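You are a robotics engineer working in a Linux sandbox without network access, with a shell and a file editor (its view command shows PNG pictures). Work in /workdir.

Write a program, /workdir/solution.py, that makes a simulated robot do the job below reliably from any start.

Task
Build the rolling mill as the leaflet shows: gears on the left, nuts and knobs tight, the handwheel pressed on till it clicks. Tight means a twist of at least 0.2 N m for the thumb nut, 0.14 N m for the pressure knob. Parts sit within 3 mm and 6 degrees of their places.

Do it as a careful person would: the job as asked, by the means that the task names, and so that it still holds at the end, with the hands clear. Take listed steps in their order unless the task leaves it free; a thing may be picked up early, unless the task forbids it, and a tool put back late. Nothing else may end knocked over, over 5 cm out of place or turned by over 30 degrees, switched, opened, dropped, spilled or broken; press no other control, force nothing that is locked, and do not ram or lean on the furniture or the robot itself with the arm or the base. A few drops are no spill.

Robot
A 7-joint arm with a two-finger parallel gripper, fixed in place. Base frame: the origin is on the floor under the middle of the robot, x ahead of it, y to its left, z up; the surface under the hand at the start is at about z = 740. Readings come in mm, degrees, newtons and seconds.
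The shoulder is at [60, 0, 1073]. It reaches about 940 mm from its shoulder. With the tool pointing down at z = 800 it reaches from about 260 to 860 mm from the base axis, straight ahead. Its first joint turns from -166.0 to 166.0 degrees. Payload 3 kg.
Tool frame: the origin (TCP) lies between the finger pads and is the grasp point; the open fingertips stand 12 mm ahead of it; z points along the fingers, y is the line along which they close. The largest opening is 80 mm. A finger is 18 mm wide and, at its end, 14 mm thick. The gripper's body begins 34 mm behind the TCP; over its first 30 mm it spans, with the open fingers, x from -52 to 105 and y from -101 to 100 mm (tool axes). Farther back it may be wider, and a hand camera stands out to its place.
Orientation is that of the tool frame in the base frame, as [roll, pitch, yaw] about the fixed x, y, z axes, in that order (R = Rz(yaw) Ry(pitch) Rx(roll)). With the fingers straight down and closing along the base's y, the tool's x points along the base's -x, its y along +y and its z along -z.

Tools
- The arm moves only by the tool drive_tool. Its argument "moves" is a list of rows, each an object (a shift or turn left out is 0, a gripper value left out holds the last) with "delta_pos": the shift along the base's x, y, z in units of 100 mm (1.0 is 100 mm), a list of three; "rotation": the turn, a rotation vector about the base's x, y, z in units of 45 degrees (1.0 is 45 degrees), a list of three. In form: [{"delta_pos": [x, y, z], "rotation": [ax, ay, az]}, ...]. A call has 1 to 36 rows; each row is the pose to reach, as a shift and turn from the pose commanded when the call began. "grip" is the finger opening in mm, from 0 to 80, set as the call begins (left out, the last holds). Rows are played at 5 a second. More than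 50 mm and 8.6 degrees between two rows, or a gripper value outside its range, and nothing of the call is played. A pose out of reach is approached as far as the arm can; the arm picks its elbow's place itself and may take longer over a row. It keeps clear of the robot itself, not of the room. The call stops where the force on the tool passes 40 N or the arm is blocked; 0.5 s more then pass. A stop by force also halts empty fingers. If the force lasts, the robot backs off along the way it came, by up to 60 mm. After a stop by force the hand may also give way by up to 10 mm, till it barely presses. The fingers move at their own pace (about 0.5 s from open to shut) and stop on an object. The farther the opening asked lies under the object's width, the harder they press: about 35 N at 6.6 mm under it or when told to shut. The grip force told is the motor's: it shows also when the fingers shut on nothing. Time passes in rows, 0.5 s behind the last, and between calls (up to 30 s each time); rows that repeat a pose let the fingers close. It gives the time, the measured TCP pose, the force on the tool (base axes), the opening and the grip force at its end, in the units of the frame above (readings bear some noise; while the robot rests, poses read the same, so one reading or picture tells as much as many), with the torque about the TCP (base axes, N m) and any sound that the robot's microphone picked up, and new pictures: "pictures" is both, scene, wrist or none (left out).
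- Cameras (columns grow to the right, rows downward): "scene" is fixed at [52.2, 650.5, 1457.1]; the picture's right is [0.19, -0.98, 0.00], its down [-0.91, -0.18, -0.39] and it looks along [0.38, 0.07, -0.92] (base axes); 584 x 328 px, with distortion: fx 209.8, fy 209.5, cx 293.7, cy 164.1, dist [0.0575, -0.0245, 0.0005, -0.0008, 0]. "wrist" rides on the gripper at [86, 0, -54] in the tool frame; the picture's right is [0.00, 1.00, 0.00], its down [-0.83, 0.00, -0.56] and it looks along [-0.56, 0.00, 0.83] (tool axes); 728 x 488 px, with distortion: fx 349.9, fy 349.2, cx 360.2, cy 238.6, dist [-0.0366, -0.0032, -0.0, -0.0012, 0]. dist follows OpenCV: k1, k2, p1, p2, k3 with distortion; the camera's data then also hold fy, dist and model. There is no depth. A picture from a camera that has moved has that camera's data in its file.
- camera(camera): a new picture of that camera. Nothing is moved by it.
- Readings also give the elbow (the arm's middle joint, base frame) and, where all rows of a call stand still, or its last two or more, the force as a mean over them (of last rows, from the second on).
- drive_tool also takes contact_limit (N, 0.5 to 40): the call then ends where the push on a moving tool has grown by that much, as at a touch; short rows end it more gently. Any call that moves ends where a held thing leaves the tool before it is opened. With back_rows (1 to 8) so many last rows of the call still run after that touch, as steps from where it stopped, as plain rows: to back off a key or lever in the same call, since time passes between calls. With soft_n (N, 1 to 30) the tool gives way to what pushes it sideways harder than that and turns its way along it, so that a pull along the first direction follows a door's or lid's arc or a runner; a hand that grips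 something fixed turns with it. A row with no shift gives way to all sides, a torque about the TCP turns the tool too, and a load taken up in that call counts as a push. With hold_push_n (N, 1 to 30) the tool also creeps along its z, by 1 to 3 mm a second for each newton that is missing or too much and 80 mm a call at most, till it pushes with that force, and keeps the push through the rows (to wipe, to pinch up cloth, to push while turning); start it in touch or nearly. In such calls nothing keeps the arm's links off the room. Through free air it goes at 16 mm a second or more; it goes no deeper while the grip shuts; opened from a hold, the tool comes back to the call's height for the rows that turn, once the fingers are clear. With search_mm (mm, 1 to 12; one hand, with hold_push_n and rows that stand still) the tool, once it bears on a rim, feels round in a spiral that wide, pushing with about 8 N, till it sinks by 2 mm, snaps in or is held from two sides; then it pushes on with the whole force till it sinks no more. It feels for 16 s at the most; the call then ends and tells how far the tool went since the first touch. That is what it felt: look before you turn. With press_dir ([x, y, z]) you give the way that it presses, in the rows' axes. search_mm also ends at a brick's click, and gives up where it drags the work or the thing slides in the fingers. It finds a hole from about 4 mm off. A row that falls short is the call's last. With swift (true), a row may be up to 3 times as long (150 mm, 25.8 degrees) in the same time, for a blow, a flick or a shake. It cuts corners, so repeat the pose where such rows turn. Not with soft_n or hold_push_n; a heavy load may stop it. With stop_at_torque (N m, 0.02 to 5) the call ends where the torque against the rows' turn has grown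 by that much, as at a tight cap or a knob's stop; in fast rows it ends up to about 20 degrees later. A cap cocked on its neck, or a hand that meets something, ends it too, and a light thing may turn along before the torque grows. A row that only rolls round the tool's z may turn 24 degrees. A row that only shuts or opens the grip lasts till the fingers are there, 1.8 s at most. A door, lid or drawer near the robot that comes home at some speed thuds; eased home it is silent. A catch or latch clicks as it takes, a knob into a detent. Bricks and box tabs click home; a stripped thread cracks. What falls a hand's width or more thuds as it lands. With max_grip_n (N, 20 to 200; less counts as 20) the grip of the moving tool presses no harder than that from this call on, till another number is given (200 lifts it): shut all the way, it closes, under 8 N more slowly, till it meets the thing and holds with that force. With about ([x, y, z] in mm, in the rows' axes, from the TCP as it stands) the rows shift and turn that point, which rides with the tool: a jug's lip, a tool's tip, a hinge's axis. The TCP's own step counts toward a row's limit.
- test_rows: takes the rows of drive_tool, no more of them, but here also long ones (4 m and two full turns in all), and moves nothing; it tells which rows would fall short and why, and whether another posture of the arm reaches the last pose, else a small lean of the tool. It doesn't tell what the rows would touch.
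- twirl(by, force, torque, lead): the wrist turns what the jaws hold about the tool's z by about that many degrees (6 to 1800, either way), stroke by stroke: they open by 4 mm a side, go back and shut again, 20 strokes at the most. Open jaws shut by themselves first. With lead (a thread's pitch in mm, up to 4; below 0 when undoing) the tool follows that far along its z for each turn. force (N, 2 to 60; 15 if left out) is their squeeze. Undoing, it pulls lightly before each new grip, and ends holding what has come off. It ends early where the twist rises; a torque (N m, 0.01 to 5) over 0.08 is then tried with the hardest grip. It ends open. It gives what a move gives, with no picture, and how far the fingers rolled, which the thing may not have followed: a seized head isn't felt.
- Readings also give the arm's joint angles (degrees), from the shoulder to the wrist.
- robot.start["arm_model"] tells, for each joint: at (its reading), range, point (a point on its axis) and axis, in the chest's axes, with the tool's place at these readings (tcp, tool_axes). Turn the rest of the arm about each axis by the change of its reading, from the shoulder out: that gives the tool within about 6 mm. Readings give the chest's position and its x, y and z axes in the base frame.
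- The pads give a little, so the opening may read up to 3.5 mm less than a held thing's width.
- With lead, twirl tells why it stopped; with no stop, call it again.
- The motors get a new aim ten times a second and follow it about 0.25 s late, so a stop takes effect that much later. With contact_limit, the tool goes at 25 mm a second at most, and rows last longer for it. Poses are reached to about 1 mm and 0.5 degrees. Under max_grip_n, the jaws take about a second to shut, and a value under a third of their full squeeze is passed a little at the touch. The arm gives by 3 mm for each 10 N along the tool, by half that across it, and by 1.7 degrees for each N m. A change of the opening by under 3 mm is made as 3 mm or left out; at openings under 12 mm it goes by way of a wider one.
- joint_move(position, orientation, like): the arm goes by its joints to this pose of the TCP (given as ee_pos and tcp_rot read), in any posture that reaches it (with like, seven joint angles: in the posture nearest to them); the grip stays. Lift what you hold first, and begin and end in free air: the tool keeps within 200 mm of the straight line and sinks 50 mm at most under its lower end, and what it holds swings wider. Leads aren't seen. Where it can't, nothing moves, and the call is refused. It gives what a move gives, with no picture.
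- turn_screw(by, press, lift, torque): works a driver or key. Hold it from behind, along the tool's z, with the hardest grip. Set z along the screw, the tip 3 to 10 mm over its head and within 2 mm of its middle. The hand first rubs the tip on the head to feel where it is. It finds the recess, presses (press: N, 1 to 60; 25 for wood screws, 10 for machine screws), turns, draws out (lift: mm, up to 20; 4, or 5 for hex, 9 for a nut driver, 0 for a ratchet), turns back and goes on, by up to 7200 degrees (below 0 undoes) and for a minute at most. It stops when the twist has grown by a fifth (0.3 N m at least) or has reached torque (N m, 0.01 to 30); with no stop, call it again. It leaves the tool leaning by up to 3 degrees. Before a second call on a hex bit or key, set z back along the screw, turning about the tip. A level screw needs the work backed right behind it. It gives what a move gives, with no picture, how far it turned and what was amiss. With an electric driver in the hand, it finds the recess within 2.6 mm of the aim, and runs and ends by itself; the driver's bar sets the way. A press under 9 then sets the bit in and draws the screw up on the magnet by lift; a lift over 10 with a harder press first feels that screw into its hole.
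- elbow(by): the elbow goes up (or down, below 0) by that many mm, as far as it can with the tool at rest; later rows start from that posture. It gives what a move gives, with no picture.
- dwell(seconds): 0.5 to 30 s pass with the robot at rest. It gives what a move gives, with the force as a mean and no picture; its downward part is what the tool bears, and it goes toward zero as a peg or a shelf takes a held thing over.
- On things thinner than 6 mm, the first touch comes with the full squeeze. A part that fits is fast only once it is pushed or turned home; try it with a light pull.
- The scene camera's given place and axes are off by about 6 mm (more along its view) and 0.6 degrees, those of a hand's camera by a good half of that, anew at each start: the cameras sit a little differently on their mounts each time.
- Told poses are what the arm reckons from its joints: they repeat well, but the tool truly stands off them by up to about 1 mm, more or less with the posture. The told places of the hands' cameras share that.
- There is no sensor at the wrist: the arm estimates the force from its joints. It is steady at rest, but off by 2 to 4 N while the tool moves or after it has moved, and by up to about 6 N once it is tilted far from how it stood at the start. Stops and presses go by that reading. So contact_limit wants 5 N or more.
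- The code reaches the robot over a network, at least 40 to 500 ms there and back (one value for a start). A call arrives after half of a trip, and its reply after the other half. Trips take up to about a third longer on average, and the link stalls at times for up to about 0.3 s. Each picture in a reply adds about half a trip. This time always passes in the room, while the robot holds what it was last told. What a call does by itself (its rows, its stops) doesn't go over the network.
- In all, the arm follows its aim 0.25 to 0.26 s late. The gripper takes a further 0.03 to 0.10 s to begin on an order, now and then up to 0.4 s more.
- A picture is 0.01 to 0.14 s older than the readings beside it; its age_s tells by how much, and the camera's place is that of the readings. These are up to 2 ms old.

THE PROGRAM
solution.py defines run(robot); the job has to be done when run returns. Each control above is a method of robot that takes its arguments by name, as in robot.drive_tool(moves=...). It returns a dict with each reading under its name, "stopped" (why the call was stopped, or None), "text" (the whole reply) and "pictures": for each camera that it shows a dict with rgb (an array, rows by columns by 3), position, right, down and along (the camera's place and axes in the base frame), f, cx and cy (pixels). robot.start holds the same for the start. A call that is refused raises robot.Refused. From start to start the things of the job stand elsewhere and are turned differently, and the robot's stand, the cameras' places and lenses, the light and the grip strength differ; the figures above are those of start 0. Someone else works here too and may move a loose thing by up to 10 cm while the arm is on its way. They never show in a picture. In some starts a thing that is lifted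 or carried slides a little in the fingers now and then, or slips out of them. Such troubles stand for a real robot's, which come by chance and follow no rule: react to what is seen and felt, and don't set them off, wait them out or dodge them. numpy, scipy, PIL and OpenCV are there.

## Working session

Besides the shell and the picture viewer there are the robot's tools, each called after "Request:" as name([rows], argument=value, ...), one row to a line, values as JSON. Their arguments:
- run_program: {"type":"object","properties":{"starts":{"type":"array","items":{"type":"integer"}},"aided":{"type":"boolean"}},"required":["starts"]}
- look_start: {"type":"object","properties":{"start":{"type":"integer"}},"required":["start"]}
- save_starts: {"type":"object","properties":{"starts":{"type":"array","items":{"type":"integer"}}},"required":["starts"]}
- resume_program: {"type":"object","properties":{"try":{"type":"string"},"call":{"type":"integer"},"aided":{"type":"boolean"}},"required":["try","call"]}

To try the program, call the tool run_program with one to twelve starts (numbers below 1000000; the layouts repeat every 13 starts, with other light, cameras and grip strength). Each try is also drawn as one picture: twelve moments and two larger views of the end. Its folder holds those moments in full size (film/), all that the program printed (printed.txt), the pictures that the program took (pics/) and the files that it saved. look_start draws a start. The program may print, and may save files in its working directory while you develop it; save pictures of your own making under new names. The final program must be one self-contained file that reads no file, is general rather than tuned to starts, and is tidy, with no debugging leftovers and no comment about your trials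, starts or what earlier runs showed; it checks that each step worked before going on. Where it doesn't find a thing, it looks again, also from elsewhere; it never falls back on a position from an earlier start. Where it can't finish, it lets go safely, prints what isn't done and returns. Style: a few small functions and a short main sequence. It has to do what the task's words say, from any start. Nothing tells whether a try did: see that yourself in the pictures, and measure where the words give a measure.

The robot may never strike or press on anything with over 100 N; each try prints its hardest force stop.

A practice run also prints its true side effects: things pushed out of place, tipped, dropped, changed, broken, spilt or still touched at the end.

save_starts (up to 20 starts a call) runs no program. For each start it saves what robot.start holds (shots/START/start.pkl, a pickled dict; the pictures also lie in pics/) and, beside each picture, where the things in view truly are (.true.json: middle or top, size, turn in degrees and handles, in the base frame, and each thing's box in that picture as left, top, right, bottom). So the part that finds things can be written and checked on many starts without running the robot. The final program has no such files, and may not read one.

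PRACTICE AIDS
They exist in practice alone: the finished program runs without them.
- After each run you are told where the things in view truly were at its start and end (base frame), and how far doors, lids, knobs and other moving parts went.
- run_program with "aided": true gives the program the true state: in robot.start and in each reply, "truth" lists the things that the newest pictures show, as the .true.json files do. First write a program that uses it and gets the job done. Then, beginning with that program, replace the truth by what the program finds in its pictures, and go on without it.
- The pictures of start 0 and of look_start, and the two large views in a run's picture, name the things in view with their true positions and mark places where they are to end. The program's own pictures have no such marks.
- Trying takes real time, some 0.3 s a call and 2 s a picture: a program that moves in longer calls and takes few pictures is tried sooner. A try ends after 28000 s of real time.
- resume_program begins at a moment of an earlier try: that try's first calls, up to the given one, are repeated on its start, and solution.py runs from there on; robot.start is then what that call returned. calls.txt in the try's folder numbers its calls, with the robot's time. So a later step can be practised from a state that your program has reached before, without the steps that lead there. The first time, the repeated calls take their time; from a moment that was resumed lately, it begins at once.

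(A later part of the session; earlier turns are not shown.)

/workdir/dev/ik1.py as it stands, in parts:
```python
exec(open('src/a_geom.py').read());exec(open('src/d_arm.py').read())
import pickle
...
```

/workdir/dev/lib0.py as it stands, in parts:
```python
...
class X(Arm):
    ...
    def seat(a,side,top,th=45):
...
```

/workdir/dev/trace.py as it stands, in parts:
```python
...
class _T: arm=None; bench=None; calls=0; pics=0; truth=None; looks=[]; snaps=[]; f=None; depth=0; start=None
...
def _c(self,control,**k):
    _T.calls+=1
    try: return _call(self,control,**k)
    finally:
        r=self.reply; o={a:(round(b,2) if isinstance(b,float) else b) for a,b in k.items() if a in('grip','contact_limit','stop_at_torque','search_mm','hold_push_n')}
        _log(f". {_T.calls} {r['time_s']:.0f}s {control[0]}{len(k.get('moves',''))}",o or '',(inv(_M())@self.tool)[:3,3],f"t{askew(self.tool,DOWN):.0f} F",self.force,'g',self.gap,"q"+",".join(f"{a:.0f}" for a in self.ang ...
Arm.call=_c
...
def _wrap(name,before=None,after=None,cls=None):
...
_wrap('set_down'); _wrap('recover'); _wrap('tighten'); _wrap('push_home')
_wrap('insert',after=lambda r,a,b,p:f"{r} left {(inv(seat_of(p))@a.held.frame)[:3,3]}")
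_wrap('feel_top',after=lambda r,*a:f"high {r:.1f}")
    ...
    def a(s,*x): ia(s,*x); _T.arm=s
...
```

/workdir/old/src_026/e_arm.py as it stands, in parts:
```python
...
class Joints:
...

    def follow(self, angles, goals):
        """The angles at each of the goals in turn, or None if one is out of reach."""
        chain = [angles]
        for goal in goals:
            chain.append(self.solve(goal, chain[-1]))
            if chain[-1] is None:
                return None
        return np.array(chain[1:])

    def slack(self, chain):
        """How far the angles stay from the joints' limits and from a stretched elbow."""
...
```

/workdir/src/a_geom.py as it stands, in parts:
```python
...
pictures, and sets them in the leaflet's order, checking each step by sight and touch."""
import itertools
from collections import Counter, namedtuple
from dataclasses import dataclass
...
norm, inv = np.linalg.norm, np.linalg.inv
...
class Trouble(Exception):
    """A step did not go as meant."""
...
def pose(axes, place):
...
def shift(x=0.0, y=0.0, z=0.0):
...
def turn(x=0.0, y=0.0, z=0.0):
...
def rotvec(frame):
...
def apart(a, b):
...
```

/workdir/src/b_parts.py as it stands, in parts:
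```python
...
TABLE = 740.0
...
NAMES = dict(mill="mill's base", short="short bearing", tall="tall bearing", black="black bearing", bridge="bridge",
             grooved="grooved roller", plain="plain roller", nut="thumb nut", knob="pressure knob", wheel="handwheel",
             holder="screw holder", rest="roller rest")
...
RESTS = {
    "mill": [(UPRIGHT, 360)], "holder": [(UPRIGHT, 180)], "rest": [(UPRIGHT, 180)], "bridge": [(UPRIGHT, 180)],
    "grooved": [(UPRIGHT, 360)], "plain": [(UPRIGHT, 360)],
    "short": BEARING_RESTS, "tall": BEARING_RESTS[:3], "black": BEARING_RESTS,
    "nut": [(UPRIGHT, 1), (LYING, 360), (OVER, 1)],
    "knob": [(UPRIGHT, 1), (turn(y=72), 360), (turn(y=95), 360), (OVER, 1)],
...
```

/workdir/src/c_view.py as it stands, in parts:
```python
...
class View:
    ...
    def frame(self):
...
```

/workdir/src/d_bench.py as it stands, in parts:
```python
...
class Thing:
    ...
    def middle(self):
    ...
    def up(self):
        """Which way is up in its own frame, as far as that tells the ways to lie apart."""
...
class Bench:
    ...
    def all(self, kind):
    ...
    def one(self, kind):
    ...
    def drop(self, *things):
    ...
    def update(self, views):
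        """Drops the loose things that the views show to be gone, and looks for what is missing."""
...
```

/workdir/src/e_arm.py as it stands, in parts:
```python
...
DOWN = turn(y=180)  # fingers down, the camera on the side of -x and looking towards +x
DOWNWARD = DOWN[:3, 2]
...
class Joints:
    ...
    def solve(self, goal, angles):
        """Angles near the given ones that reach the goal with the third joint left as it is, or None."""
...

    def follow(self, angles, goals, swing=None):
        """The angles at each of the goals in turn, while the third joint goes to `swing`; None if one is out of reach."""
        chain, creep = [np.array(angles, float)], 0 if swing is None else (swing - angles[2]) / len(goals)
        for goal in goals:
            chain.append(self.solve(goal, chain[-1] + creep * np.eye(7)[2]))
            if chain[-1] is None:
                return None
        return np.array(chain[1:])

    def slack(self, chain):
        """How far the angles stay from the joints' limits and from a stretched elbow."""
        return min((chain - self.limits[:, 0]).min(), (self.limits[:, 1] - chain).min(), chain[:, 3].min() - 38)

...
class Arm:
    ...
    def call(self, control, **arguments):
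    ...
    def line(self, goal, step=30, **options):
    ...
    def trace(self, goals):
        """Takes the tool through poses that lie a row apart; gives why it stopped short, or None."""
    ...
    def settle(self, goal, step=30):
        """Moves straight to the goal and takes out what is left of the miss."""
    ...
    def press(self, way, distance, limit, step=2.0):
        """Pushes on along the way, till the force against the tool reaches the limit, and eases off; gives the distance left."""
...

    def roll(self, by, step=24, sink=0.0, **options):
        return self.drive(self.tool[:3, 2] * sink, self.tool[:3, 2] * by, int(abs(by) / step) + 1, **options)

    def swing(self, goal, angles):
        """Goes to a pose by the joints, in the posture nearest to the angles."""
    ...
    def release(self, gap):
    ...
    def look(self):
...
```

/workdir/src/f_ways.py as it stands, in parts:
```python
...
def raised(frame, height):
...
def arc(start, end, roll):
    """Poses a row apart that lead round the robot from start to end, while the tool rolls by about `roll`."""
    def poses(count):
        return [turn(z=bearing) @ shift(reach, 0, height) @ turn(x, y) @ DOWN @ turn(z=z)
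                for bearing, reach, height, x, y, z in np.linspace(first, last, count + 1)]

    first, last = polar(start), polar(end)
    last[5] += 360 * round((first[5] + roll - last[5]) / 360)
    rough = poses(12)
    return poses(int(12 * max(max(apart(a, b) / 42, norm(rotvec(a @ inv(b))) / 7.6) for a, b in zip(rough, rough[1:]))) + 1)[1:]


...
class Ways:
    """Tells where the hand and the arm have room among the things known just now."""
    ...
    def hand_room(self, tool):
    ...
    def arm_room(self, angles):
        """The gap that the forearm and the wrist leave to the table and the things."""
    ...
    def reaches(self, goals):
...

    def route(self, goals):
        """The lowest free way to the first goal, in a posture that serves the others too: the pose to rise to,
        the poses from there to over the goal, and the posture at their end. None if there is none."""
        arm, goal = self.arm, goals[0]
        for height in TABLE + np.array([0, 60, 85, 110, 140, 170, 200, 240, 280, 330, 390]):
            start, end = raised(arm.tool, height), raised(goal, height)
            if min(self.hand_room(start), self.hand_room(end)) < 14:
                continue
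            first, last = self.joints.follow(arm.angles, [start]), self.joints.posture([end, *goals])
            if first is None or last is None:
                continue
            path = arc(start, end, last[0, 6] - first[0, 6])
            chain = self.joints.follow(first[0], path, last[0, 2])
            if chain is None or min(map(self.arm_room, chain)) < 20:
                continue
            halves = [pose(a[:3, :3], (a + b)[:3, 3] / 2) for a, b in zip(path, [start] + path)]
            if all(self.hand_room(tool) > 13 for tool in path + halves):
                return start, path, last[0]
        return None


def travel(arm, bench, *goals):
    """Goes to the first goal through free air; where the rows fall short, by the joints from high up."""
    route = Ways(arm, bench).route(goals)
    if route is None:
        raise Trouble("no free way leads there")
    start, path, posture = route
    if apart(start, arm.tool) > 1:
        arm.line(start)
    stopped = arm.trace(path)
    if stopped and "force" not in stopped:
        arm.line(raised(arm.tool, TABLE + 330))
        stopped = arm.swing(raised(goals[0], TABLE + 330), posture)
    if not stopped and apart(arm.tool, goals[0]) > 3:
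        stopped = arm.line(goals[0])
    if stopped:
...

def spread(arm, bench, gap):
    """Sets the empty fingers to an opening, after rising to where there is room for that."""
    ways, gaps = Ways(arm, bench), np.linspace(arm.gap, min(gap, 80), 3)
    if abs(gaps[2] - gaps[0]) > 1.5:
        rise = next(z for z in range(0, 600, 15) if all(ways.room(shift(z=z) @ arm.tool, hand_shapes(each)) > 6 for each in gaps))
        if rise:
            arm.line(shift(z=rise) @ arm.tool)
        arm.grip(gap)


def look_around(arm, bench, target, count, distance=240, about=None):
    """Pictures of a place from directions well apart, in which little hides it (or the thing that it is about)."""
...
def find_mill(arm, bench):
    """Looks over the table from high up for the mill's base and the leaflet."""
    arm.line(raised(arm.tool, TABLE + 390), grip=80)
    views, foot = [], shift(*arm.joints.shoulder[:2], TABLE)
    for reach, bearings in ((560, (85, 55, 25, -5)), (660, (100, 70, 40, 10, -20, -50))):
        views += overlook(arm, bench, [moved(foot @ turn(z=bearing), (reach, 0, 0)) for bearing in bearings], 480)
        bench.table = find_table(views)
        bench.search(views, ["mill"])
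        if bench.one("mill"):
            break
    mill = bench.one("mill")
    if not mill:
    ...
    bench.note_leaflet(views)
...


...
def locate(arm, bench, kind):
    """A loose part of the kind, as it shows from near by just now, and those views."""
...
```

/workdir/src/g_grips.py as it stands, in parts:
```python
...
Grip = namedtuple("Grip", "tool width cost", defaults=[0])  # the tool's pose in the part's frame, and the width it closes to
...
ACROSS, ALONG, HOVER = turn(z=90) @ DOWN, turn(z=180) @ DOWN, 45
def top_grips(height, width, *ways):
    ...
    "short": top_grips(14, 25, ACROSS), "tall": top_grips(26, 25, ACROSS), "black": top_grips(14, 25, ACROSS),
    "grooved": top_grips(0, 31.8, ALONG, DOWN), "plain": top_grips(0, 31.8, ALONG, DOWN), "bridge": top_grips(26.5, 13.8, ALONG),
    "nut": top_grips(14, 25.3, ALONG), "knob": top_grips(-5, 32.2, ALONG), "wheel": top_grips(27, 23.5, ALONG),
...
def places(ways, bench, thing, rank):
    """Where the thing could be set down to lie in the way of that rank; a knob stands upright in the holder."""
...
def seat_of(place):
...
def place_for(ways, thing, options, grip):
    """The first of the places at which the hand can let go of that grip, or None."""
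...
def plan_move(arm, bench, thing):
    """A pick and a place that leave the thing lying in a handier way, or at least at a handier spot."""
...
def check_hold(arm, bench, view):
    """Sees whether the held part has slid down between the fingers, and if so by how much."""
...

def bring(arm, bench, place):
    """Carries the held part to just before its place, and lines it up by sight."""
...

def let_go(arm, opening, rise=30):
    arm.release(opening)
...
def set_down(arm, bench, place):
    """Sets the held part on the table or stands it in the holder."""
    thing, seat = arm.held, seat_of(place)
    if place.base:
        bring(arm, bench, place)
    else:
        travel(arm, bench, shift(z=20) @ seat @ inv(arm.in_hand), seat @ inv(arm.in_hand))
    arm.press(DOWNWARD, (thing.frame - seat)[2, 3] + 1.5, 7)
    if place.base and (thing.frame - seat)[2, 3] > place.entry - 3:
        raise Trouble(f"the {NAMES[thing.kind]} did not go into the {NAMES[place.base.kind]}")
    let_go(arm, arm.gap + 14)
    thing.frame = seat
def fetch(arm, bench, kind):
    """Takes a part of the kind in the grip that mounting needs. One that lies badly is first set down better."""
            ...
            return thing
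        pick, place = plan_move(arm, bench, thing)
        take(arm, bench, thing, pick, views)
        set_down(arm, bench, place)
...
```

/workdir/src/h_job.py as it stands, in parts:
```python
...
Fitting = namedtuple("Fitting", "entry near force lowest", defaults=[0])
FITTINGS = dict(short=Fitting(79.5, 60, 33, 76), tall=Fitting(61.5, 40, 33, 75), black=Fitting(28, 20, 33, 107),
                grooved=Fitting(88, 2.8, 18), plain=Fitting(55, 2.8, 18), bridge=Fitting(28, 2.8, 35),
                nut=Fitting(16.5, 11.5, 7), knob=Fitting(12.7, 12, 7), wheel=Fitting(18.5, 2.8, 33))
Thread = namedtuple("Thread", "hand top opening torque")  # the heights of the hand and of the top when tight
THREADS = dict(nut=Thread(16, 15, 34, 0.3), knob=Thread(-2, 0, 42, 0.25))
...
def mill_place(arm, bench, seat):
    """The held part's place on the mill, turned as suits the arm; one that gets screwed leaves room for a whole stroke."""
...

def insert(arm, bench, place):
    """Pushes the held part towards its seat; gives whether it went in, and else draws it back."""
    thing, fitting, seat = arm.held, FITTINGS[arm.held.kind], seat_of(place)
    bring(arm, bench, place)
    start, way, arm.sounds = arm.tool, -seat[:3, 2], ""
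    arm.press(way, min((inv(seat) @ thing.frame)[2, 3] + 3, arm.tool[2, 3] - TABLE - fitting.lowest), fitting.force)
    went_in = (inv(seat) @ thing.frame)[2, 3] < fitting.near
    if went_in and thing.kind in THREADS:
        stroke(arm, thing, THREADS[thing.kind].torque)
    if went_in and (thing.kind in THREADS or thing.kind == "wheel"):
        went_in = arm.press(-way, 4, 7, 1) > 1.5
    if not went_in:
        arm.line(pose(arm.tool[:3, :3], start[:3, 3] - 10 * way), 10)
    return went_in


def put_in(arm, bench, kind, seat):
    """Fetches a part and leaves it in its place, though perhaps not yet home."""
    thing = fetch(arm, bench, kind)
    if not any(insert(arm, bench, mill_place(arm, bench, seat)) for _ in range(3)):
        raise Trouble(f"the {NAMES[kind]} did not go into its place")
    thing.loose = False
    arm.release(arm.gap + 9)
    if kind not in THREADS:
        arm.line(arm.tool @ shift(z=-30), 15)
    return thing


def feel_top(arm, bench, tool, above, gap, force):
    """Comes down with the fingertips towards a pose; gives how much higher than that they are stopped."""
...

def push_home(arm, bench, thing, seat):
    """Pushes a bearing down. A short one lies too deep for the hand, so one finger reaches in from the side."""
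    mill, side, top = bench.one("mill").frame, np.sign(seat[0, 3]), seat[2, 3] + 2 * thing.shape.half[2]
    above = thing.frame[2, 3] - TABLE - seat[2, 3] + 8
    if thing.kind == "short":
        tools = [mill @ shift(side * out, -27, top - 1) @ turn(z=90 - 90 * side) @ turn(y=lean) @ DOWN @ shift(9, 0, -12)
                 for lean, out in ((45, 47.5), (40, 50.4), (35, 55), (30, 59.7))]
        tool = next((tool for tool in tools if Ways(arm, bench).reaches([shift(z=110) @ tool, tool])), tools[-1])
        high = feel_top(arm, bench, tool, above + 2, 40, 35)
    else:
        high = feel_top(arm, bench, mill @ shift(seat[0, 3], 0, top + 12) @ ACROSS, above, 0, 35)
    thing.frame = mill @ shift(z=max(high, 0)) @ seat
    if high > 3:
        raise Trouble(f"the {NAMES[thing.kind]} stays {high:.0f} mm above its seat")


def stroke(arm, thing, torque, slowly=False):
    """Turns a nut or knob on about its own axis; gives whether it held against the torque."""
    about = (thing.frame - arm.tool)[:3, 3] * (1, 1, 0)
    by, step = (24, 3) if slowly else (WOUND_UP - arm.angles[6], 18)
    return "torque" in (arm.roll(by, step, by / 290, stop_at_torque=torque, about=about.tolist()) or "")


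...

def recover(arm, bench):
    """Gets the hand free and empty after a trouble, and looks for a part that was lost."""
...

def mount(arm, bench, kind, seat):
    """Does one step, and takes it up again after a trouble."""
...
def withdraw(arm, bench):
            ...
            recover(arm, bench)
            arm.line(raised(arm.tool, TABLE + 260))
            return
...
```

View /workdir/dev/a.png

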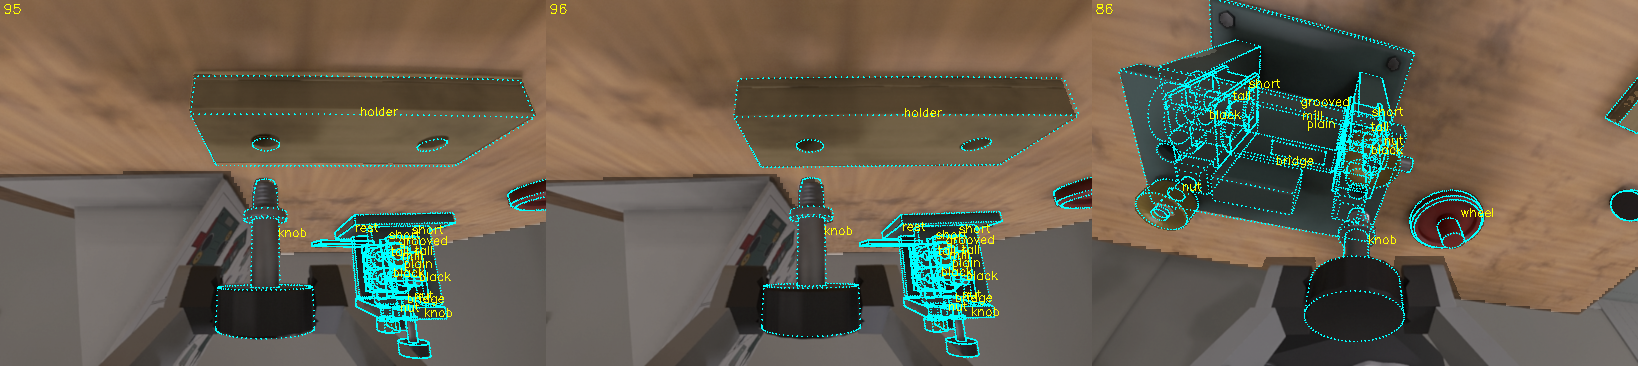

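```bash
cd /workdir; cp -r src old/src_027; cat > dev/ed.py <<'E'
def sub(f,a,b,n=1):
    p='/workdir/src/'+f if '/' not in f else f; s=open(p).read()
    assert s.count(a)==n,(f,a[:60],s.count(a)); open(p,'w').write(s.replace(a,b))
def block(f,start,end,new):
    p='/workdir/src/'+f if '/' not in f else f; s=open(p).read()
    assert s.count(start)==1,(f,start,s.count(start)); i=s.index(start); j=s.index(end,i+1) if end else len(s); open(p,'w').write(s[:i]+new+s[j:])
E
cat > /tmp/e1.py <<'E'
exec(open('/workdir/dev/ed.py').read())
# arm
block('e_arm.py','    def follow(self','    def slack','''    def follow(self, angles, goals):
        """The angles at each of the goals in turn; None if one is out of reach."""
        chain = [angles]
        for goal in goals:
            chain.append(self.solve(goal, chain[-1]))
            if chain[-1] is None:
                return None
        return np.array(chain[1:])

''')
sub('e_arm.py','''    def roll(self,''','''    def feel_in(self, way):
        """Feels round on the rim of an opening; gives whether the held thing sank into it."""
        return "two sides" in (self.call("drive_tool", moves=[{}] * 3, hold_push_n=8, search_mm=4, press_dir=way.tolist()) or "")

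    def rise(self, height):
        if self.tool[2, 3] < height - 1:
            self.line(shift(z=height - self.tool[2, 3]) @ self.tool)

    def roll(self,''')
# ways
sub('f_ways.py','apart(a, b) / 42, norm(rotvec(a @ inv(b))) / 7.6','apart(a, b) / 40, norm(rotvec(a @ inv(b))) / 7.2')
block('f_ways.py','    def route(self','def spread(','''    def route(self, goals):
        """The lowest height at which the way to the first goal is free, and a posture there that serves
        the other goals too. None if there is none."""
        arm, goal = self.arm, goals[0]
        for height in TABLE + np.array([0, 60, 85, 110, 140, 170, 200, 240, 280, 330, 390]):
            start, end = raised(arm.tool, height), raised(goal, height)
            chain = self.joints.posture([end, *goals]) if min(self.hand_room(start), self.hand_room(end)) > 14 else None
            if chain is None or self.arm_room(chain[0]) < 20:
                continue
            path = arc(start, end, chain[0, 6] - arm.angles[6])
            halves = [pose(a[:3, :3], (a + b)[:3, 3] / 2) for a, b in zip(path, [start] + path)]
            if all(self.hand_room(tool) > 13 for tool in path + halves):
                return height, chain[0]
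        return None


def travel(arm, bench, *goals):
    """Goes to the first goal through free air. Where the rows fall short, or the elbow has
    strayed far to one side, it goes by the joints from high up."""
    route = Ways(arm, bench).route(goals)
    if route is None:
        raise Trouble("no free way leads there")
    height, posture = route
    arm.rise(height)
    stopped = "strayed" if abs(arm.angles[2]) > 90 else arm.trace(arc(arm.tool, raised(goals[0], height), posture[6] - arm.angles[6]))
    if stopped and "force" not in stopped:
        arm.rise(TABLE + 330)
        stopped = arm.swing(raised(goals[0], TABLE + 330), posture)
    if not stopped and apart(arm.tool, goals[0]) > 3:
        stopped = arm.line(goals[0])
    if stopped:
        raise Trouble(stopped)


''')
sub('f_ways.py','''    arm.line(raised(arm.tool, TABLE + 390), grip=80)
''','''    arm.rise(TABLE + 390)
    spread(arm, bench, 80)
''')
# grips
sub('g_grips.py','top_grips(0, 31.8, ALONG, DOWN)','top_grips(4, 31.8, ALONG, DOWN)',2)
block('g_grips.py','def bring(','def let_go(','''def depth_left(thing, place):
    return (inv(seat_of(place)) @ thing.frame)[2, 3]


def enter(arm, bench, place):
    """Carries the held part to an opening, lines it up by sight and finds the way in by feel."""
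    def tool(lead):
        return seat_of(place) @ shift(z=lead) @ inv(arm.in_hand)

    thing, way = arm.held, -seat_of(place)[:3, 2]
    travel(arm, bench, tool(place.entry + 16), tool(place.entry))
    check_hold(arm, bench, arm.look())
    arm.settle(tool(place.entry + 3), 10)
    if arm.press(way, 9.5, 9) > 1 and not arm.feel_in(way):
        arm.line(shift(*-15 * way) @ arm.tool, 10)
        raise Trouble(f"the {NAMES[thing.kind]} did not find its way into the {NAMES[place.base.kind]}")


''')
block('g_grips.py','    if place.base:\n        bring','    let_go(arm, arm.gap + 14)','''    if place.base:
        enter(arm, bench, place)
    else:
        travel(arm, bench, shift(z=20) @ seat @ inv(arm.in_hand), seat @ inv(arm.in_hand))
    arm.press(DOWNWARD, (thing.frame - seat)[2, 3] + 1.5, 7)
    if place.base and depth_left(thing, place) > place.entry / 2:
        raise Trouble(f"the {NAMES[thing.kind]} did not go into the {NAMES[place.base.kind]}")
''')
sub('g_grips.py','''        pick, place = plan_move(arm, bench, thing)
''','''        if kind == "knob":
            locate(arm, bench, "holder")
        pick, place = plan_move(arm, bench, thing)
''')
# job
block('h_job.py','FITTINGS = dict(','Thread = named','''FITTINGS = dict(short=Fitting(79.5, 60, 37, 76), tall=Fitting(61.5, 40, 37, 75), black=Fitting(28, 20, 37, 107),
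                grooved=Fitting(88, 2.8, 30), plain=Fitting(55, 2.8, 30), bridge=Fitting(28, 2.8, 35),
                nut=Fitting(16.5, 11.5, 7), knob=Fitting(12.7, 12, 7), wheel=Fitting(18.5, 2.8, 33))
''')
block('h_job.py','def insert(','def feel_top(','''def insert(arm, bench, place):
    """Pushes the held part towards its seat. A thread is started and tried with a light pull; the wheel has to click."""
    thing, fitting, way = arm.held, FITTINGS[arm.held.kind], -seat_of(place)[:3, 2]
    arm.sounds = ""
    enter(arm, bench, place)
    arm.press(way, min(depth_left(thing, place) + 3, arm.tool[2, 3] - TABLE - fitting.lowest), fitting.force)
    went_in = depth_left(thing, place) < fitting.near and (thing.kind != "wheel" or arm.sounds)
    if went_in and thing.kind in THREADS:
        stroke(arm, thing, THREADS[thing.kind].torque)
        went_in = arm.press(-way, 4, 7, 1) > 1.5
    if not went_in:
        arm.line(shift(*(depth_left(thing, place) - place.entry - 10) * way) @ arm.tool, 10)
        raise Trouble(f"the {NAMES[thing.kind]} did not go into its place")


def put_in(arm, bench, kind, seat):
    """Fetches a part and leaves it in its place, though perhaps not yet home."""
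    thing = fetch(arm, bench, kind)
    insert(arm, bench, mill_place(arm, bench, seat))
    thing.loose = False
    arm.release(arm.gap + 9)
    if kind not in THREADS:
        arm.line(arm.tool @ shift(z=-30), 15)
    return thing


''')
block('h_job.py','def push_home(','def stroke(','''def push_home(arm, bench, thing, seat):
    """Pushes a bearing down. A short one lies too deep for the hand, so one finger reaches in from the side,
    beside the groove."""
    mill, side, top = bench.one("mill").frame, np.sign(seat[0, 3]), seat[2, 3] + 2 * thing.shape.half[2]
    above = thing.frame[2, 3] - TABLE - seat[2, 3] + 8
    if thing.kind == "short":
        tools = [mill @ shift(side * out, -31.5, top - 1) @ turn(z=90 - 90 * side) @ turn(y=lean) @ DOWN @ shift(9, 0, -12)
                 for lean, out in ((45, 47.5), (40, 50.4), (35, 55), (30, 59.7))]
        tool = next((tool for tool in tools if Ways(arm, bench).reaches([shift(z=110) @ tool, tool])), tools[-1])
        high = feel_top(arm, bench, tool, above + 2, 40, 35)
        arm.line(shift(*mill[:3, :3] @ (side * 24, 0, 6)) @ arm.tool, 6)
    else:
        high = feel_top(arm, bench, mill @ shift(seat[0, 3], 0, top + 12) @ ACROSS, above, 0, 35)
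    thing.frame = mill @ shift(z=max(high, 0)) @ seat
    if high < -9:
        arm.lost = thing
        raise Trouble(f"the {NAMES[thing.kind]} is not in its slot")
    if high > 3:
        raise Trouble(f"the {NAMES[thing.kind]} stays {high:.0f} mm above its seat")


''')
sub('h_job.py','by, step = (24, 3) if slowly','by, step = (45, 3) if slowly')
block('h_job.py','def recover(','def mount(','''def put_away(arm, bench):
    """Sets the held part down in the handiest way that works."""
    thing = arm.held
    for rank in range(len(RESTS[thing.kind])):
        ways = Ways(arm, bench)
        place = place_for(ways, thing, places(ways, bench, thing, rank), Grip(inv(arm.in_hand), arm.gap))
        with contextlib.suppress(Trouble):
            if place:
                set_down(arm, bench, place)
        if not arm.held:
            return
    raise Trouble(f"there is no place to set the {NAMES[thing.kind]} down")


def recover(arm, bench):
    """Gets the hand free and empty after a trouble, and looks for a part that was lost."""
    arm.line(shift(z=40) @ arm.tool, 15)
    if arm.held:
        put_away(arm, bench)
    if arm.lost:
        lost, arm.lost = arm.lost, None
        bench.drop(lost)
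        spread(arm, bench, 80)
        bench.update(look_around(arm, bench, np.r_[lost.middle[:2], TABLE], 3, 330))


''')
sub('h_job.py','arm.line(raised(arm.tool, TABLE + 260))','arm.rise(TABLE + 260)')
sub('a_geom.py','import itertools\n','import contextlib\nimport itertools\n')
sub('/workdir/dev/trace.py','''_wrap('insert',after=lambda r,a,b,p:f"{r} left {(inv(seat_of(p))@a.held.frame)[:3,3]}")''','''_wrap('insert',after=lambda r,a,b,p:f"left {(inv(seat_of(p))@a.held.frame)[:3,3]}"); _wrap('enter',after=lambda r,a,b,p:f"left {(inv(seat_of(p))@a.held.frame)[:3,3]}")''')
sub('/workdir/dev/trace.py',"(r['stopped'] or '')[:70])","(r['stopped'] or '').replace('stopped in ','').replace('the force on the tool changed by as much as was asked','touch').replace('; the commanded pose is now the measured one','')[:110])")
E
python3 /tmp/e1.py && dev/mk.sh dev/trace.py; grep -n "\.route(\|follow(" src/*.py dev/p[234].py; python3 -c "import pyflakes" ; grep -n "beyond = " -B6 -A3 src/h_job.py
```

```text
src/e_arm.py:47:    def follow(self, angles, goals):
src/e_arm.py:75:            chain = self.follow([bearing - swing, 20, swing, 115, 0, 55, bearing - heading(-goals[0][:3, 0])], goals)
src/f_ways.py:89:    route = Ways(arm, bench).route(goals)
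src/f_ways.py:130:        if ways.hand_room(tool) > 25 and ways.route([tool]):
src/f_ways.py:145:            if ways.hand_room(tool) > 25 and ways.route([tool]):
src/f_ways.py:177:        if Ways(arm, bench).route([tool]):
65-
66-def feel_top(arm, bench, tool, above, gap, force):
67-    """Comes down with the fingertips towards a pose; gives how much higher than that they are stopped."""
68-    spread(arm, bench, gap)
69-    travel(arm, bench, shift(z=above) @ tool, tool)
70-    arm.settle(shift(z=above) @ tool)
71:    beyond = 4 + 0.3 * force
72-    return arm.press(DOWNWARD, above + beyond, force) - beyond
73-
74-Traceback (most recent call last):
  File "<string>", line 1, in <module>
    import pyflakes
ModuleNotFoundError: No module named 'pyflakes'
```

Request:
run_program(starts=[32,33,34,35,36,37,38,39], aided=true)

```text
start 32: the program ran to its end; ended at 1924 s after 764 calls; force stops 0; side effects: none; picture: runs/031_start32/film.png
truly, at the start (base frame, mm): short bearing middle [327.0, 665.0, 749.0], turned -119.0 degrees; tall bearing middle [286.0, 755.0, 756.0], turned -136.0 degrees; black bearing middle [-77.0, 796.0, 754.0], turned 149.0 degrees; short bearing middle [424.0, 244.0, 749.0], turned 126.0 degrees; tall bearing middle [370.0, 606.0, 756.0], turned 83.0 degrees; black bearing middle [572.0, 401.0, 754.0], turned -141.0 degrees; grooved roller middle [46.0, 769.0, 764.0], turned 35.0 degrees; plain roller middle [111.0, 806.0, 764.0], turned -142.0 degrees; mill bridge middle [436.0, 525.0, 756.0], turned 45.0 degrees; thumb nut middle [25.0, 580.0, 747.0], turned 27.0 degrees; pressure knob middle [473.0, 335.0, 752.0], turned -173.0 degrees; thumb nut middle [214.0, 430.0, 747.0], turned 117.0 degrees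; pressure knob middle [577.0, 559.0, 752.0], turned 108.0 degrees; red handwheel middle [332.0, 403.0, 758.0], turned -63.0 degrees
truly, at the end (base frame, mm): short bearing middle [256.0, 564.0, 775.0], turned -45.0 degrees; tall bearing middle [189.0, 632.0, 800.0], turned 135.0 degrees; black bearing middle [-77.0, 796.0, 754.0], turned 149.0 degrees; short bearing middle [189.0, 631.0, 775.0], turned 135.0 degrees; tall bearing middle [256.0, 565.0, 800.0], turned -45.0 degrees; black bearing middle [572.0, 401.0, 754.0], turned -141.0 degrees; grooved roller middle [218.0, 602.0, 784.0], turned 45.0 degrees; plain roller middle [111.0, 806.0, 764.0], turned -142.0 degrees; mill bridge middle [436.0, 525.0, 756.0], turned 45.0 degrees; thumb nut middle [25.0, 580.0, 747.0], turned 27.0 degrees; pressure knob middle [473.0, 335.0, 752.0], turned -173.0 degrees; thumb nut middle [214.0, 430.0, 747.0], turned 117.0 degrees; pressure knob middle [577.0, 559.0, 752.0], turned 108.0 degrees; red handwheel middle [332.0, 403.0, 758.0], turned -63.0 degrees; roller rest middle [79.0, 788.0, 746.0], turned -51.0 degrees; leaflet middle [441.0, 825.0, 873.0], turned -46.0 degrees
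Trying again: no free way leads there.
Trying again: there is no place to set the short bearing down.
Trying again: there is no place to set the short bearing down.
Trying again: there is no place to set the short bearing down.
Trying again: the tall bearing slipped out of the fingers.
Trying again: the tall bearing did not find its way into the mill's base.
Trying again: no plain roller was found.
Trying again: no plain roller was found.
Trying again: no plain roller was found.
Trying again: no plain roller was found.
Trying again: no plain roller was found.
Trying again: no plain roller was found.
Trying again: no plain roller was found.
Trying again: no plain roller was found.
Stopped: the plain roller could not be mounted. Not mounted: plain roller, black bearing, black bearing, bridge, thumb nut, thumb nut, pressure knob, pressure knob, handwheel.
calls 764 pics 199 cpu 284 t 1924

start 33: the program ran to its end; ended at 4135 s after 1913 calls; force stops 0; side effects: none; picture: runs/031_start33/film.png
truly, at the start (base frame, mm): short bearing middle [4.0, 583.0, 749.0], turned 66.0 degrees; tall bearing middle [92.0, 638.0, 756.0], turned -35.0 degrees; black bearing middle [356.0, 629.0, 754.0], turned -76.0 degrees; short bearing middle [238.0, 388.0, 749.0], turned -116.0 degrees; tall bearing middle [225.0, 474.0, 756.0], turned 49.0 degrees; black bearing middle [290.0, 249.0, 754.0], turned -127.0 degrees; grooved roller middle [141.0, 731.0, 764.0], turned 29.0 degrees; plain roller middle [210.0, 761.0, 764.0], turned -148.0 degrees; mill bridge middle [434.0, 536.0, 756.0], turned -77.0 degrees; thumb nut middle [84.0, 496.0, 747.0], turned -107.0 degrees; pressure knob middle [355.0, 191.0, 752.0], turned -98.0 degrees; thumb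 nut middle [114.0, 453.0, 747.0], turned 135.0 degrees; pressure knob middle [469.0, 393.0, 752.0], turned 117.0 degrees; red handwheel middle [320.0, 432.0, 758.0], turned -65.0 degrees
truly, at the end (base frame, mm): short bearing middle [224.0, 596.0, 775.0], turned -45.0 degrees; tall bearing middle [291.0, 529.0, 801.0], turned -45.0 degrees; short bearing middle [292.0, 529.0, 775.0], turned 135.0 degrees; tall bearing middle [225.0, 596.0, 801.0], turned 135.0 degrees; grooved roller middle [253.0, 567.0, 784.0], turned 45.0 degrees; plain roller middle [262.0, 559.0, 817.0], turned -135.0 degrees; mill bridge middle [258.0, 563.0, 862.0], turned 135.0 degrees; thumb nut middle [206.0, 577.0, 865.0], turned -48.0 degrees; pressure knob middle [225.0, 597.0, 871.0], turned 152.0 degrees; thumb nut middle [310.0, 548.0, 865.0], turned -116.0 degrees; pressure knob middle [291.0, 530.0, 871.0], turned -75.0 degrees; red handwheel middle [331.0, 488.0, 782.0], turned -135.0 degrees; roller rest middle [176.0, 747.0, 746.0], turned -57.0 degrees
Trying again: the tall bearing did not find its way into the mill's base.
Trying again: the tall bearing did not find its way into the mill's base.
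Trying again: the thumb nut slipped out of the fingers.
Trying again: the handwheel slipped out of the fingers.
Trying again: no handwheel was found.
Trying again: no handwheel was found.
Trying again: no handwheel was found.
Trying again: no handwheel was found.
Trying again: no handwheel was found.
Trying again: no handwheel was found.
Trying again: no handwheel was found.
Stopped: the handwheel could not be mounted. Not mounted: handwheel.
calls 1913 pics 495 cpu 296 t 4134

start 34: the program ran to its end; ended at 1709 s after 895 calls; force stops 3, the hardest at 48 N; side effects: none; picture: runs/031_start34/film.png
truly, at the start (base frame, mm): short bearing middle [509.0, 543.0, 749.0], turned 71.0 degrees; tall bearing middle [694.0, 258.0, 756.0], turned -115.0 degrees; black bearing middle [385.0, 397.0, 754.0], turned -129.0 degrees; short bearing middle [393.0, 78.0, 749.0], turned -81.0 degrees; tall bearing middle [728.0, 161.0, 756.0], turned -103.0 degrees; black bearing middle [450.0, -65.0, 754.0], turned 174.0 degrees; grooved roller middle [621.0, 413.0, 764.0], turned -16.0 degrees; plain roller middle [691.0, 385.0, 764.0], turned 167.0 degrees; mill bridge middle [687.0, -59.0, 756.0], turned -175.0 degrees; thumb nut middle [514.0, 284.0, 747.0], turned -120.0 degrees; pressure knob middle [553.0, -98.0, 752.0], turned -128.0 degrees; thumb nut middle [479.0, 158.0, 747.0], turned -71.0 degrees; pressure knob middle [714.0, -252.0, 752.0], turned -37.0 degrees; red handwheel middle [530.0, 6.0, 758.0], turned -80.0 degrees; roller rest middle [656.0, 399.0, 746.0], turned -103.0 degrees
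truly, at the end (base frame, mm): black bearing middle [580.0, 118.0, 831.0], turned 90.0 degrees; mill bridge middle [581.0, 165.0, 862.0], turned -90.0 degrees; thumb nut middle [554.0, 212.0, 865.0], turned -33.0 degrees; pressure knob middle [581.0, 118.0, 871.0], turned 75.0 degrees; thumb nut middle [607.0, 118.0, 865.0], turned 83.0 degrees; pressure knob middle [581.0, 213.0, 871.0], turned -46.0 degrees; red handwheel middle [580.0, 82.0, 817.0], turned -180.0 degrees; screw holder middle [620.0, -140.0, 748.0], turned -90.0 degrees; leaflet middle [898.0, 259.0, 873.0], turned -90.0 degrees; roller rest middle [656.0, 399.0, 746.0], turned -103.0 degrees
Trying again: the pressure knob did not find its way into the mill's base.
The rolling mill is built.
calls 895 pics 95 cpu 78 t 1709

start 35: the program ran to its end; ended at 1638 s after 862 calls; force stops 0; side effects: none; picture: runs/031_start35/film.png
truly, at the start (base frame, mm): short bearing middle [446.0, 419.0, 749.0], turned 161.0 degrees; tall bearing middle [726.0, 301.0, 756.0], turned 178.0 degrees; black bearing middle [490.0, 516.0, 754.0], turned -174.0 degrees; short bearing middle [383.0, 358.0, 749.0], turned -124.0 degrees; tall bearing middle [478.0, 342.0, 756.0], turned -31.0 degrees; black bearing middle [426.0, -28.0, 754.0], turned -96.0 degrees; grooved roller middle [602.0, 540.0, 764.0], turned -3.0 degrees; plain roller middle [677.0, 529.0, 764.0], turned 180.0 degrees; mill bridge middle [682.0, 105.0, 756.0], turned -175.0 degrees; thumb nut middle [393.0, 455.0, 747.0], turned -155.0 degrees; pressure knob middle [559.0, 32.0, 759.0], turned 72.0 degrees; thumb nut middle [440.0, 210.0, 747.0], turned 69.0 degrees; pressure knob middle [613.0, -45.0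, 770.0], turned -118.0 degrees; red handwheel middle [533.0, 139.0, 758.0], turned -116.0 degrees
truly, at the end (base frame, mm): tall bearing middle [580.0, 268.0, 800.0], turned 91.0 degrees; black bearing middle [581.0, 268.0, 831.0], turned 90.0 degrees; tall bearing middle [580.0, 363.0, 801.0], turned 90.0 degrees; black bearing middle [581.0, 363.0, 831.0], turned -90.0 degrees; grooved roller middle [580.0, 321.0, 784.0], turned 0.0 degrees; plain roller middle [580.0, 310.0, 817.0], turned 180.0 degrees; mill bridge middle [580.0, 316.0, 862.0], turned -90.0 degrees; thumb nut middle [554.0, 362.0, 865.0], turned -57.0 degrees; pressure knob middle [580.0, 363.0, 871.0], turned 43.0 degrees; thumb nut middle [607.0, 268.0, 865.0], turned -179.0 degrees; pressure knob middle [580.0, 268.0, 871.0], turned 38.0 degrees; red handwheel middle [580.0, 232.0, 816.0], turned -180.0 degrees; screw holder middle [582.0, -28.0, 748.0], turned -118.0 degrees; leaflet middle [891.0, 366.0, 873.0], turned -92.0 degrees; roller rest middle [639.0, 535.0, 746.0], turned -90.0 degrees
Trying again: the thumb nut is no longer where it was.
The rolling mill is built.
calls 862 pics 88 cpu 76 t 1638

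start 36: the program ran to its end; ended at 1757 s after 927 calls; force stops 3, the hardest at 43 N; side effects: none; picture: runs/031_start36/film.png
truly, at the start (base frame, mm): short bearing middle [546.0, 627.0, 749.0], turned 111.0 degrees; tall bearing middle [375.0, 229.0, 756.0], turned 6.0 degrees; black bearing middle [707.0, 482.0, 754.0], turned 0.0 degrees; short bearing middle [683.0, 194.0, 749.0], turned -52.0 degrees; tall bearing middle [738.0, 320.0, 756.0], turned 46.0 degrees; black bearing middle [789.0, -30.0, 754.0], turned 89.0 degrees; grooved roller middle [523.0, 435.0, 764.0], turned 28.0 degrees; plain roller middle [592.0, 464.0, 764.0], turned -149.0 degrees; mill bridge middle [625.0, 105.0, 756.0], turned -5.0 degrees; thumb nut middle [391.0, 312.0, 747.0], turned -63.0 degrees; pressure knob middle [419.0, -92.0, 752.0], turned 177.0 degrees; thumb nut middle [474.0, 304.0, 747.0], turned -19.0 degrees; pressure knob middle [702.0, -130.0, 752.0], turned -86.0 degrees; red handwheel middle [429.0, 105.0, 758.0], turned -34.0 degrees; roller rest middle [557.0, 450.0, 746.0], turned -58.0 degrees
truly, at the end (base frame, mm): black bearing middle [580.0, 313.0, 831.0], turned 90.0 degrees; grooved roller middle [580.0, 271.0, 784.0], turned 0.0 degrees; plain roller middle [580.0, 260.0, 817.0], turned 1.0 degrees; mill bridge middle [580.0, 264.0, 862.0], turned -90.0 degrees; thumb nut middle [553.0, 312.0, 865.0], turned 39.0 degrees; pressure knob middle [580.0, 311.0, 871.0], turned 103.0 degrees; thumb nut middle [606.0, 218.0, 865.0], turned 158.0 degrees; pressure knob middle [580.0, 217.0, 871.0], turned 65.0 degrees; red handwheel middle [581.0, 182.0, 817.0], turned -180.0 degrees; screw holder middle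 [620.0, -41.0, 748.0], turned -91.0 degrees; leaflet middle [898.0, 226.0, 873.0], turned -89.0 degrees; roller rest middle [558.0, 450.0, 746.0], turned -58.0 degrees
The rolling mill is built.
calls 927 pics 101 cpu 80 t 1757

start 37: the program ran to its end; ended at 1876 s after 963 calls; force stops 2, the hardest at 44 N; side effects: none; picture: runs/031_start37/film.png
truly, at the start (base frame, mm): short bearing middle [349.0, 407.0, 749.0], turned -80.0 degrees; tall bearing middle [408.0, 723.0, 756.0], turned -119.0 degrees; black bearing middle [370.0, 560.0, 754.0], turned 109.0 degrees; short bearing middle [387.0, 287.0, 749.0], turned -124.0 degrees; tall bearing middle [642.0, 381.0, 756.0], turned -59.0 degrees; black bearing middle [396.0, 226.0, 754.0], turned 160.0 degrees; grooved roller middle [512.0, 621.0, 764.0], turned -7.0 degrees; plain roller middle [585.0, 605.0, 764.0], turned 176.0 degrees; mill bridge middle [622.0, 224.0, 756.0], turned -91.0 degrees; thumb nut middle [425.0, 477.0, 747.0], turned 166.0 degrees; pressure knob middle [510.0, 16.0, 752.0], turned 163.0 degrees; thumb nut middle [434.0, 399.0, 747.0], turned -109.0 degrees; pressure knob middle [752.0, 140.0, 752.0], turned 152.0 degrees; red handwheel middle [490.0, 214.0, 758.0], turned 94.0 degrees; screw holder middle [570.0, 110.0, 748.0], turned -90.0 degrees
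truly, at the end (base frame, mm): black bearing middle [530.0, 368.0, 831.0], turned 90.0 degrees; mill bridge middle [529.0, 415.0, 862.0], turned -90.0 degrees; thumb nut middle [504.0, 462.0, 865.0], turned 12.0 degrees; pressure knob middle [529.0, 462.0, 871.0], turned 81.0 degrees; thumb nut middle [557.0, 368.0, 865.0], turned 96.0 degrees; pressure knob middle [529.0, 368.0, 871.0], turned -107.0 degrees; red handwheel middle [531.0, 332.0, 816.0], turned 0.0 degrees; leaflet middle [822.0, 479.0, 873.0], turned -85.0 degrees; roller rest middle [549.0, 614.0, 746.0], turned -94.0 degrees
Trying again: the short bearing stays 21 mm above its seat.
Trying again: the short bearing stays 20 mm above its seat.
Trying again: the short bearing stays 18 mm above its seat.
Trying again: the short bearing stays 18 mm above its seat.
Trying again: the short bearing stays 18 mm above its seat.
Trying again: the handwheel did not go into its place.
The rolling mill is built.
calls 963 pics 96 cpu 81 t 1876

start 38: the program ran to its end; ended at 516 s after 248 calls; force stops 1, the hardest at 46 N; side effects: mill mid is still touched; picture: runs/031_start38/film.png
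truly, at the start (base frame, mm): short bearing middle [647.0, 270.0, 749.0], turned 158.0 degrees; tall bearing middle [691.0, 187.0, 756.0], turned 56.0 degrees; black bearing middle [559.0, 369.0, 754.0], turned -90.0 degrees; short bearing middle [349.0, -161.0, 749.0], turned 108.0 degrees; tall bearing middle [350.0, -46.0, 756.0], turned -64.0 degrees; black bearing middle [707.0, 99.0, 754.0], turned -64.0 degrees; grooved roller middle [411.0, 376.0, 764.0], turned 1.0 degrees; plain roller middle [485.0, 369.0, 764.0], turned -176.0 degrees; mill bridge middle [609.0, 5.0, 756.0], turned -89.0 degrees; thumb nut middle [387.0, 134.0, 747.0], turned 126.0 degrees; pressure knob middle [520.0, -234.0, 752.0], turned -102.0 degrees; thumb nut middle [328.0, 163.0, 747.0], turned 57.0 degrees; pressure knob middle [714.0, -129.0, 752.0], turned 69.0 degrees; red handwheel middle [453.0, -39.0, 758.0], turned -89.0 degrees; roller rest middle [448.0, 373.0, 746.0], turned -86.0 degrees
truly, at the end (base frame, mm): short bearing middle [530.0, 117.0, 775.0], turned 90.0 degrees; tall bearing middle [530.0, 118.0, 801.0], turned -90.0 degrees; black bearing middle [559.0, 369.0, 754.0], turned -90.0 degrees; short bearing middle [530.0, 213.0, 775.0], turned 90.0 degrees; tall bearing middle [431.0, -235.0, 1420.0], turned -91.0 degrees; black bearing middle [707.0, 99.0, 754.0], turned -64.0 degrees; grooved roller middle [530.0, 171.0, 784.0], turned -176.0 degrees; plain roller middle [485.0, 369.0, 764.0], turned -178.0 degrees; mill bridge middle [609.0, 5.0, 756.0], turned -89.0 degrees; thumb nut middle [387.0, 134.0, 747.0], turned 126.0 degrees; pressure knob middle [520.0, -234.0, 752.0], turned -102.0 degrees; thumb nut middle [328.0, 163.0, 747.0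], turned 57.0 degrees; pressure knob middle [714.0, -129.0, 752.0], turned 69.0 degrees; red handwheel middle [453.0, -39.0, 758.0], turned -89.0 degrees
Trying again: stopped in row 1: the arm was blocked (arm near the robot's body); the commanded pose is now the measured one.
Trying again: it found no way there; nothing moved.
Trying again: there is no place to set the tall bearing down.
Trying again: there is no place to set the tall bearing down.
Trying again: there is no place to set the tall bearing down.
Trying again: there is no place to set the tall bearing down.
Trying again: there is no place to set the tall bearing down.
Trying again: there is no place to set the tall bearing down.
Stopped: the tall bearing could not be mounted. Not mounted: tall bearing, plain roller, black bearing, black bearing, bridge, thumb nut, thumb nut, pressure knob, pressure knob, handwheel.
Trying again: there is no place to set the tall bearing down.
Trying again: there is no place to set the tall bearing down.
Trying again: there is no place to set the tall bearing down.
calls 248 pics 43 cpu 49 t 516

start 39: the program ran to its end; ended at 1889 s after 978 calls; force stops 0; side effects: none; picture: runs/031_start39/film.png
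truly, at the start (base frame, mm): short bearing middle [250.0, 831.0, 749.0], turned -142.0 degrees; tall bearing middle [65.0, 647.0, 756.0], turned -52.0 degrees; black bearing middle [-76.0, 704.0, 754.0], turned 150.0 degrees; short bearing middle [226.0, 322.0, 749.0], turned -58.0 degrees; tall bearing middle [206.0, 433.0, 756.0], turned -19.0 degrees; black bearing middle [512.0, 303.0, 754.0], turned 148.0 degrees; grooved roller middle [18.0, 767.0, 764.0], turned 46.0 degrees; plain roller middle [74.0, 817.0, 764.0], turned -130.0 degrees; mill bridge middle [413.0, 551.0, 756.0], turned -122.0 degrees; thumb nut middle [90.0, 700.0, 747.0], turned 140.0 degrees; pressure knob middle [390.0, 264.0, 752.0], turned -55.0 degrees; thumb nut middle [47.0, 547.0, 747.0], turned -38.0 degrees; pressure knob middle [514.0, 486.0, 752.0], turned -130.0 degrees; red handwheel middle [317.0, 400.0, 758.0], turned -61.0 degrees; screw holder middle [467.0, 410.0, 748.0], turned -45.0 degrees
truly, at the end (base frame, mm): black bearing middle [256.0, 565.0, 831.0], turned 135.0 degrees; plain roller middle [226.0, 594.0, 817.0], turned -135.0 degrees; mill bridge middle [222.0, 598.0, 862.0], turned -45.0 degrees; thumb nut middle [275.0, 583.0, 865.0], turned -92.0 degrees; pressure knob middle [189.0, 632.0, 871.0], turned 105.0 degrees; thumb nut middle [170.0, 612.0, 865.0], turned 74.0 degrees; pressure knob middle [256.0, 565.0, 871.0], turned -75.0 degrees; red handwheel middle [282.0, 539.0, 816.0], turned -135.0 degrees; screw holder middle [466.0, 410.0, 748.0], turned -45.0 degrees; leaflet middle [433.0, 840.0, 873.0], turned -43.0 degrees
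Trying again: the short bearing did not find its way into the mill's base.
Trying again: the tall bearing slipped out of the fingers.
Trying again: the tall bearing did not find its way into the mill's base.
Trying again: the black bearing slipped out of the fingers.
Trying again: the arm cannot bring the handwheel to its place.
The rolling mill is built.
calls 978 pics 112 cpu 83 t 1889
```

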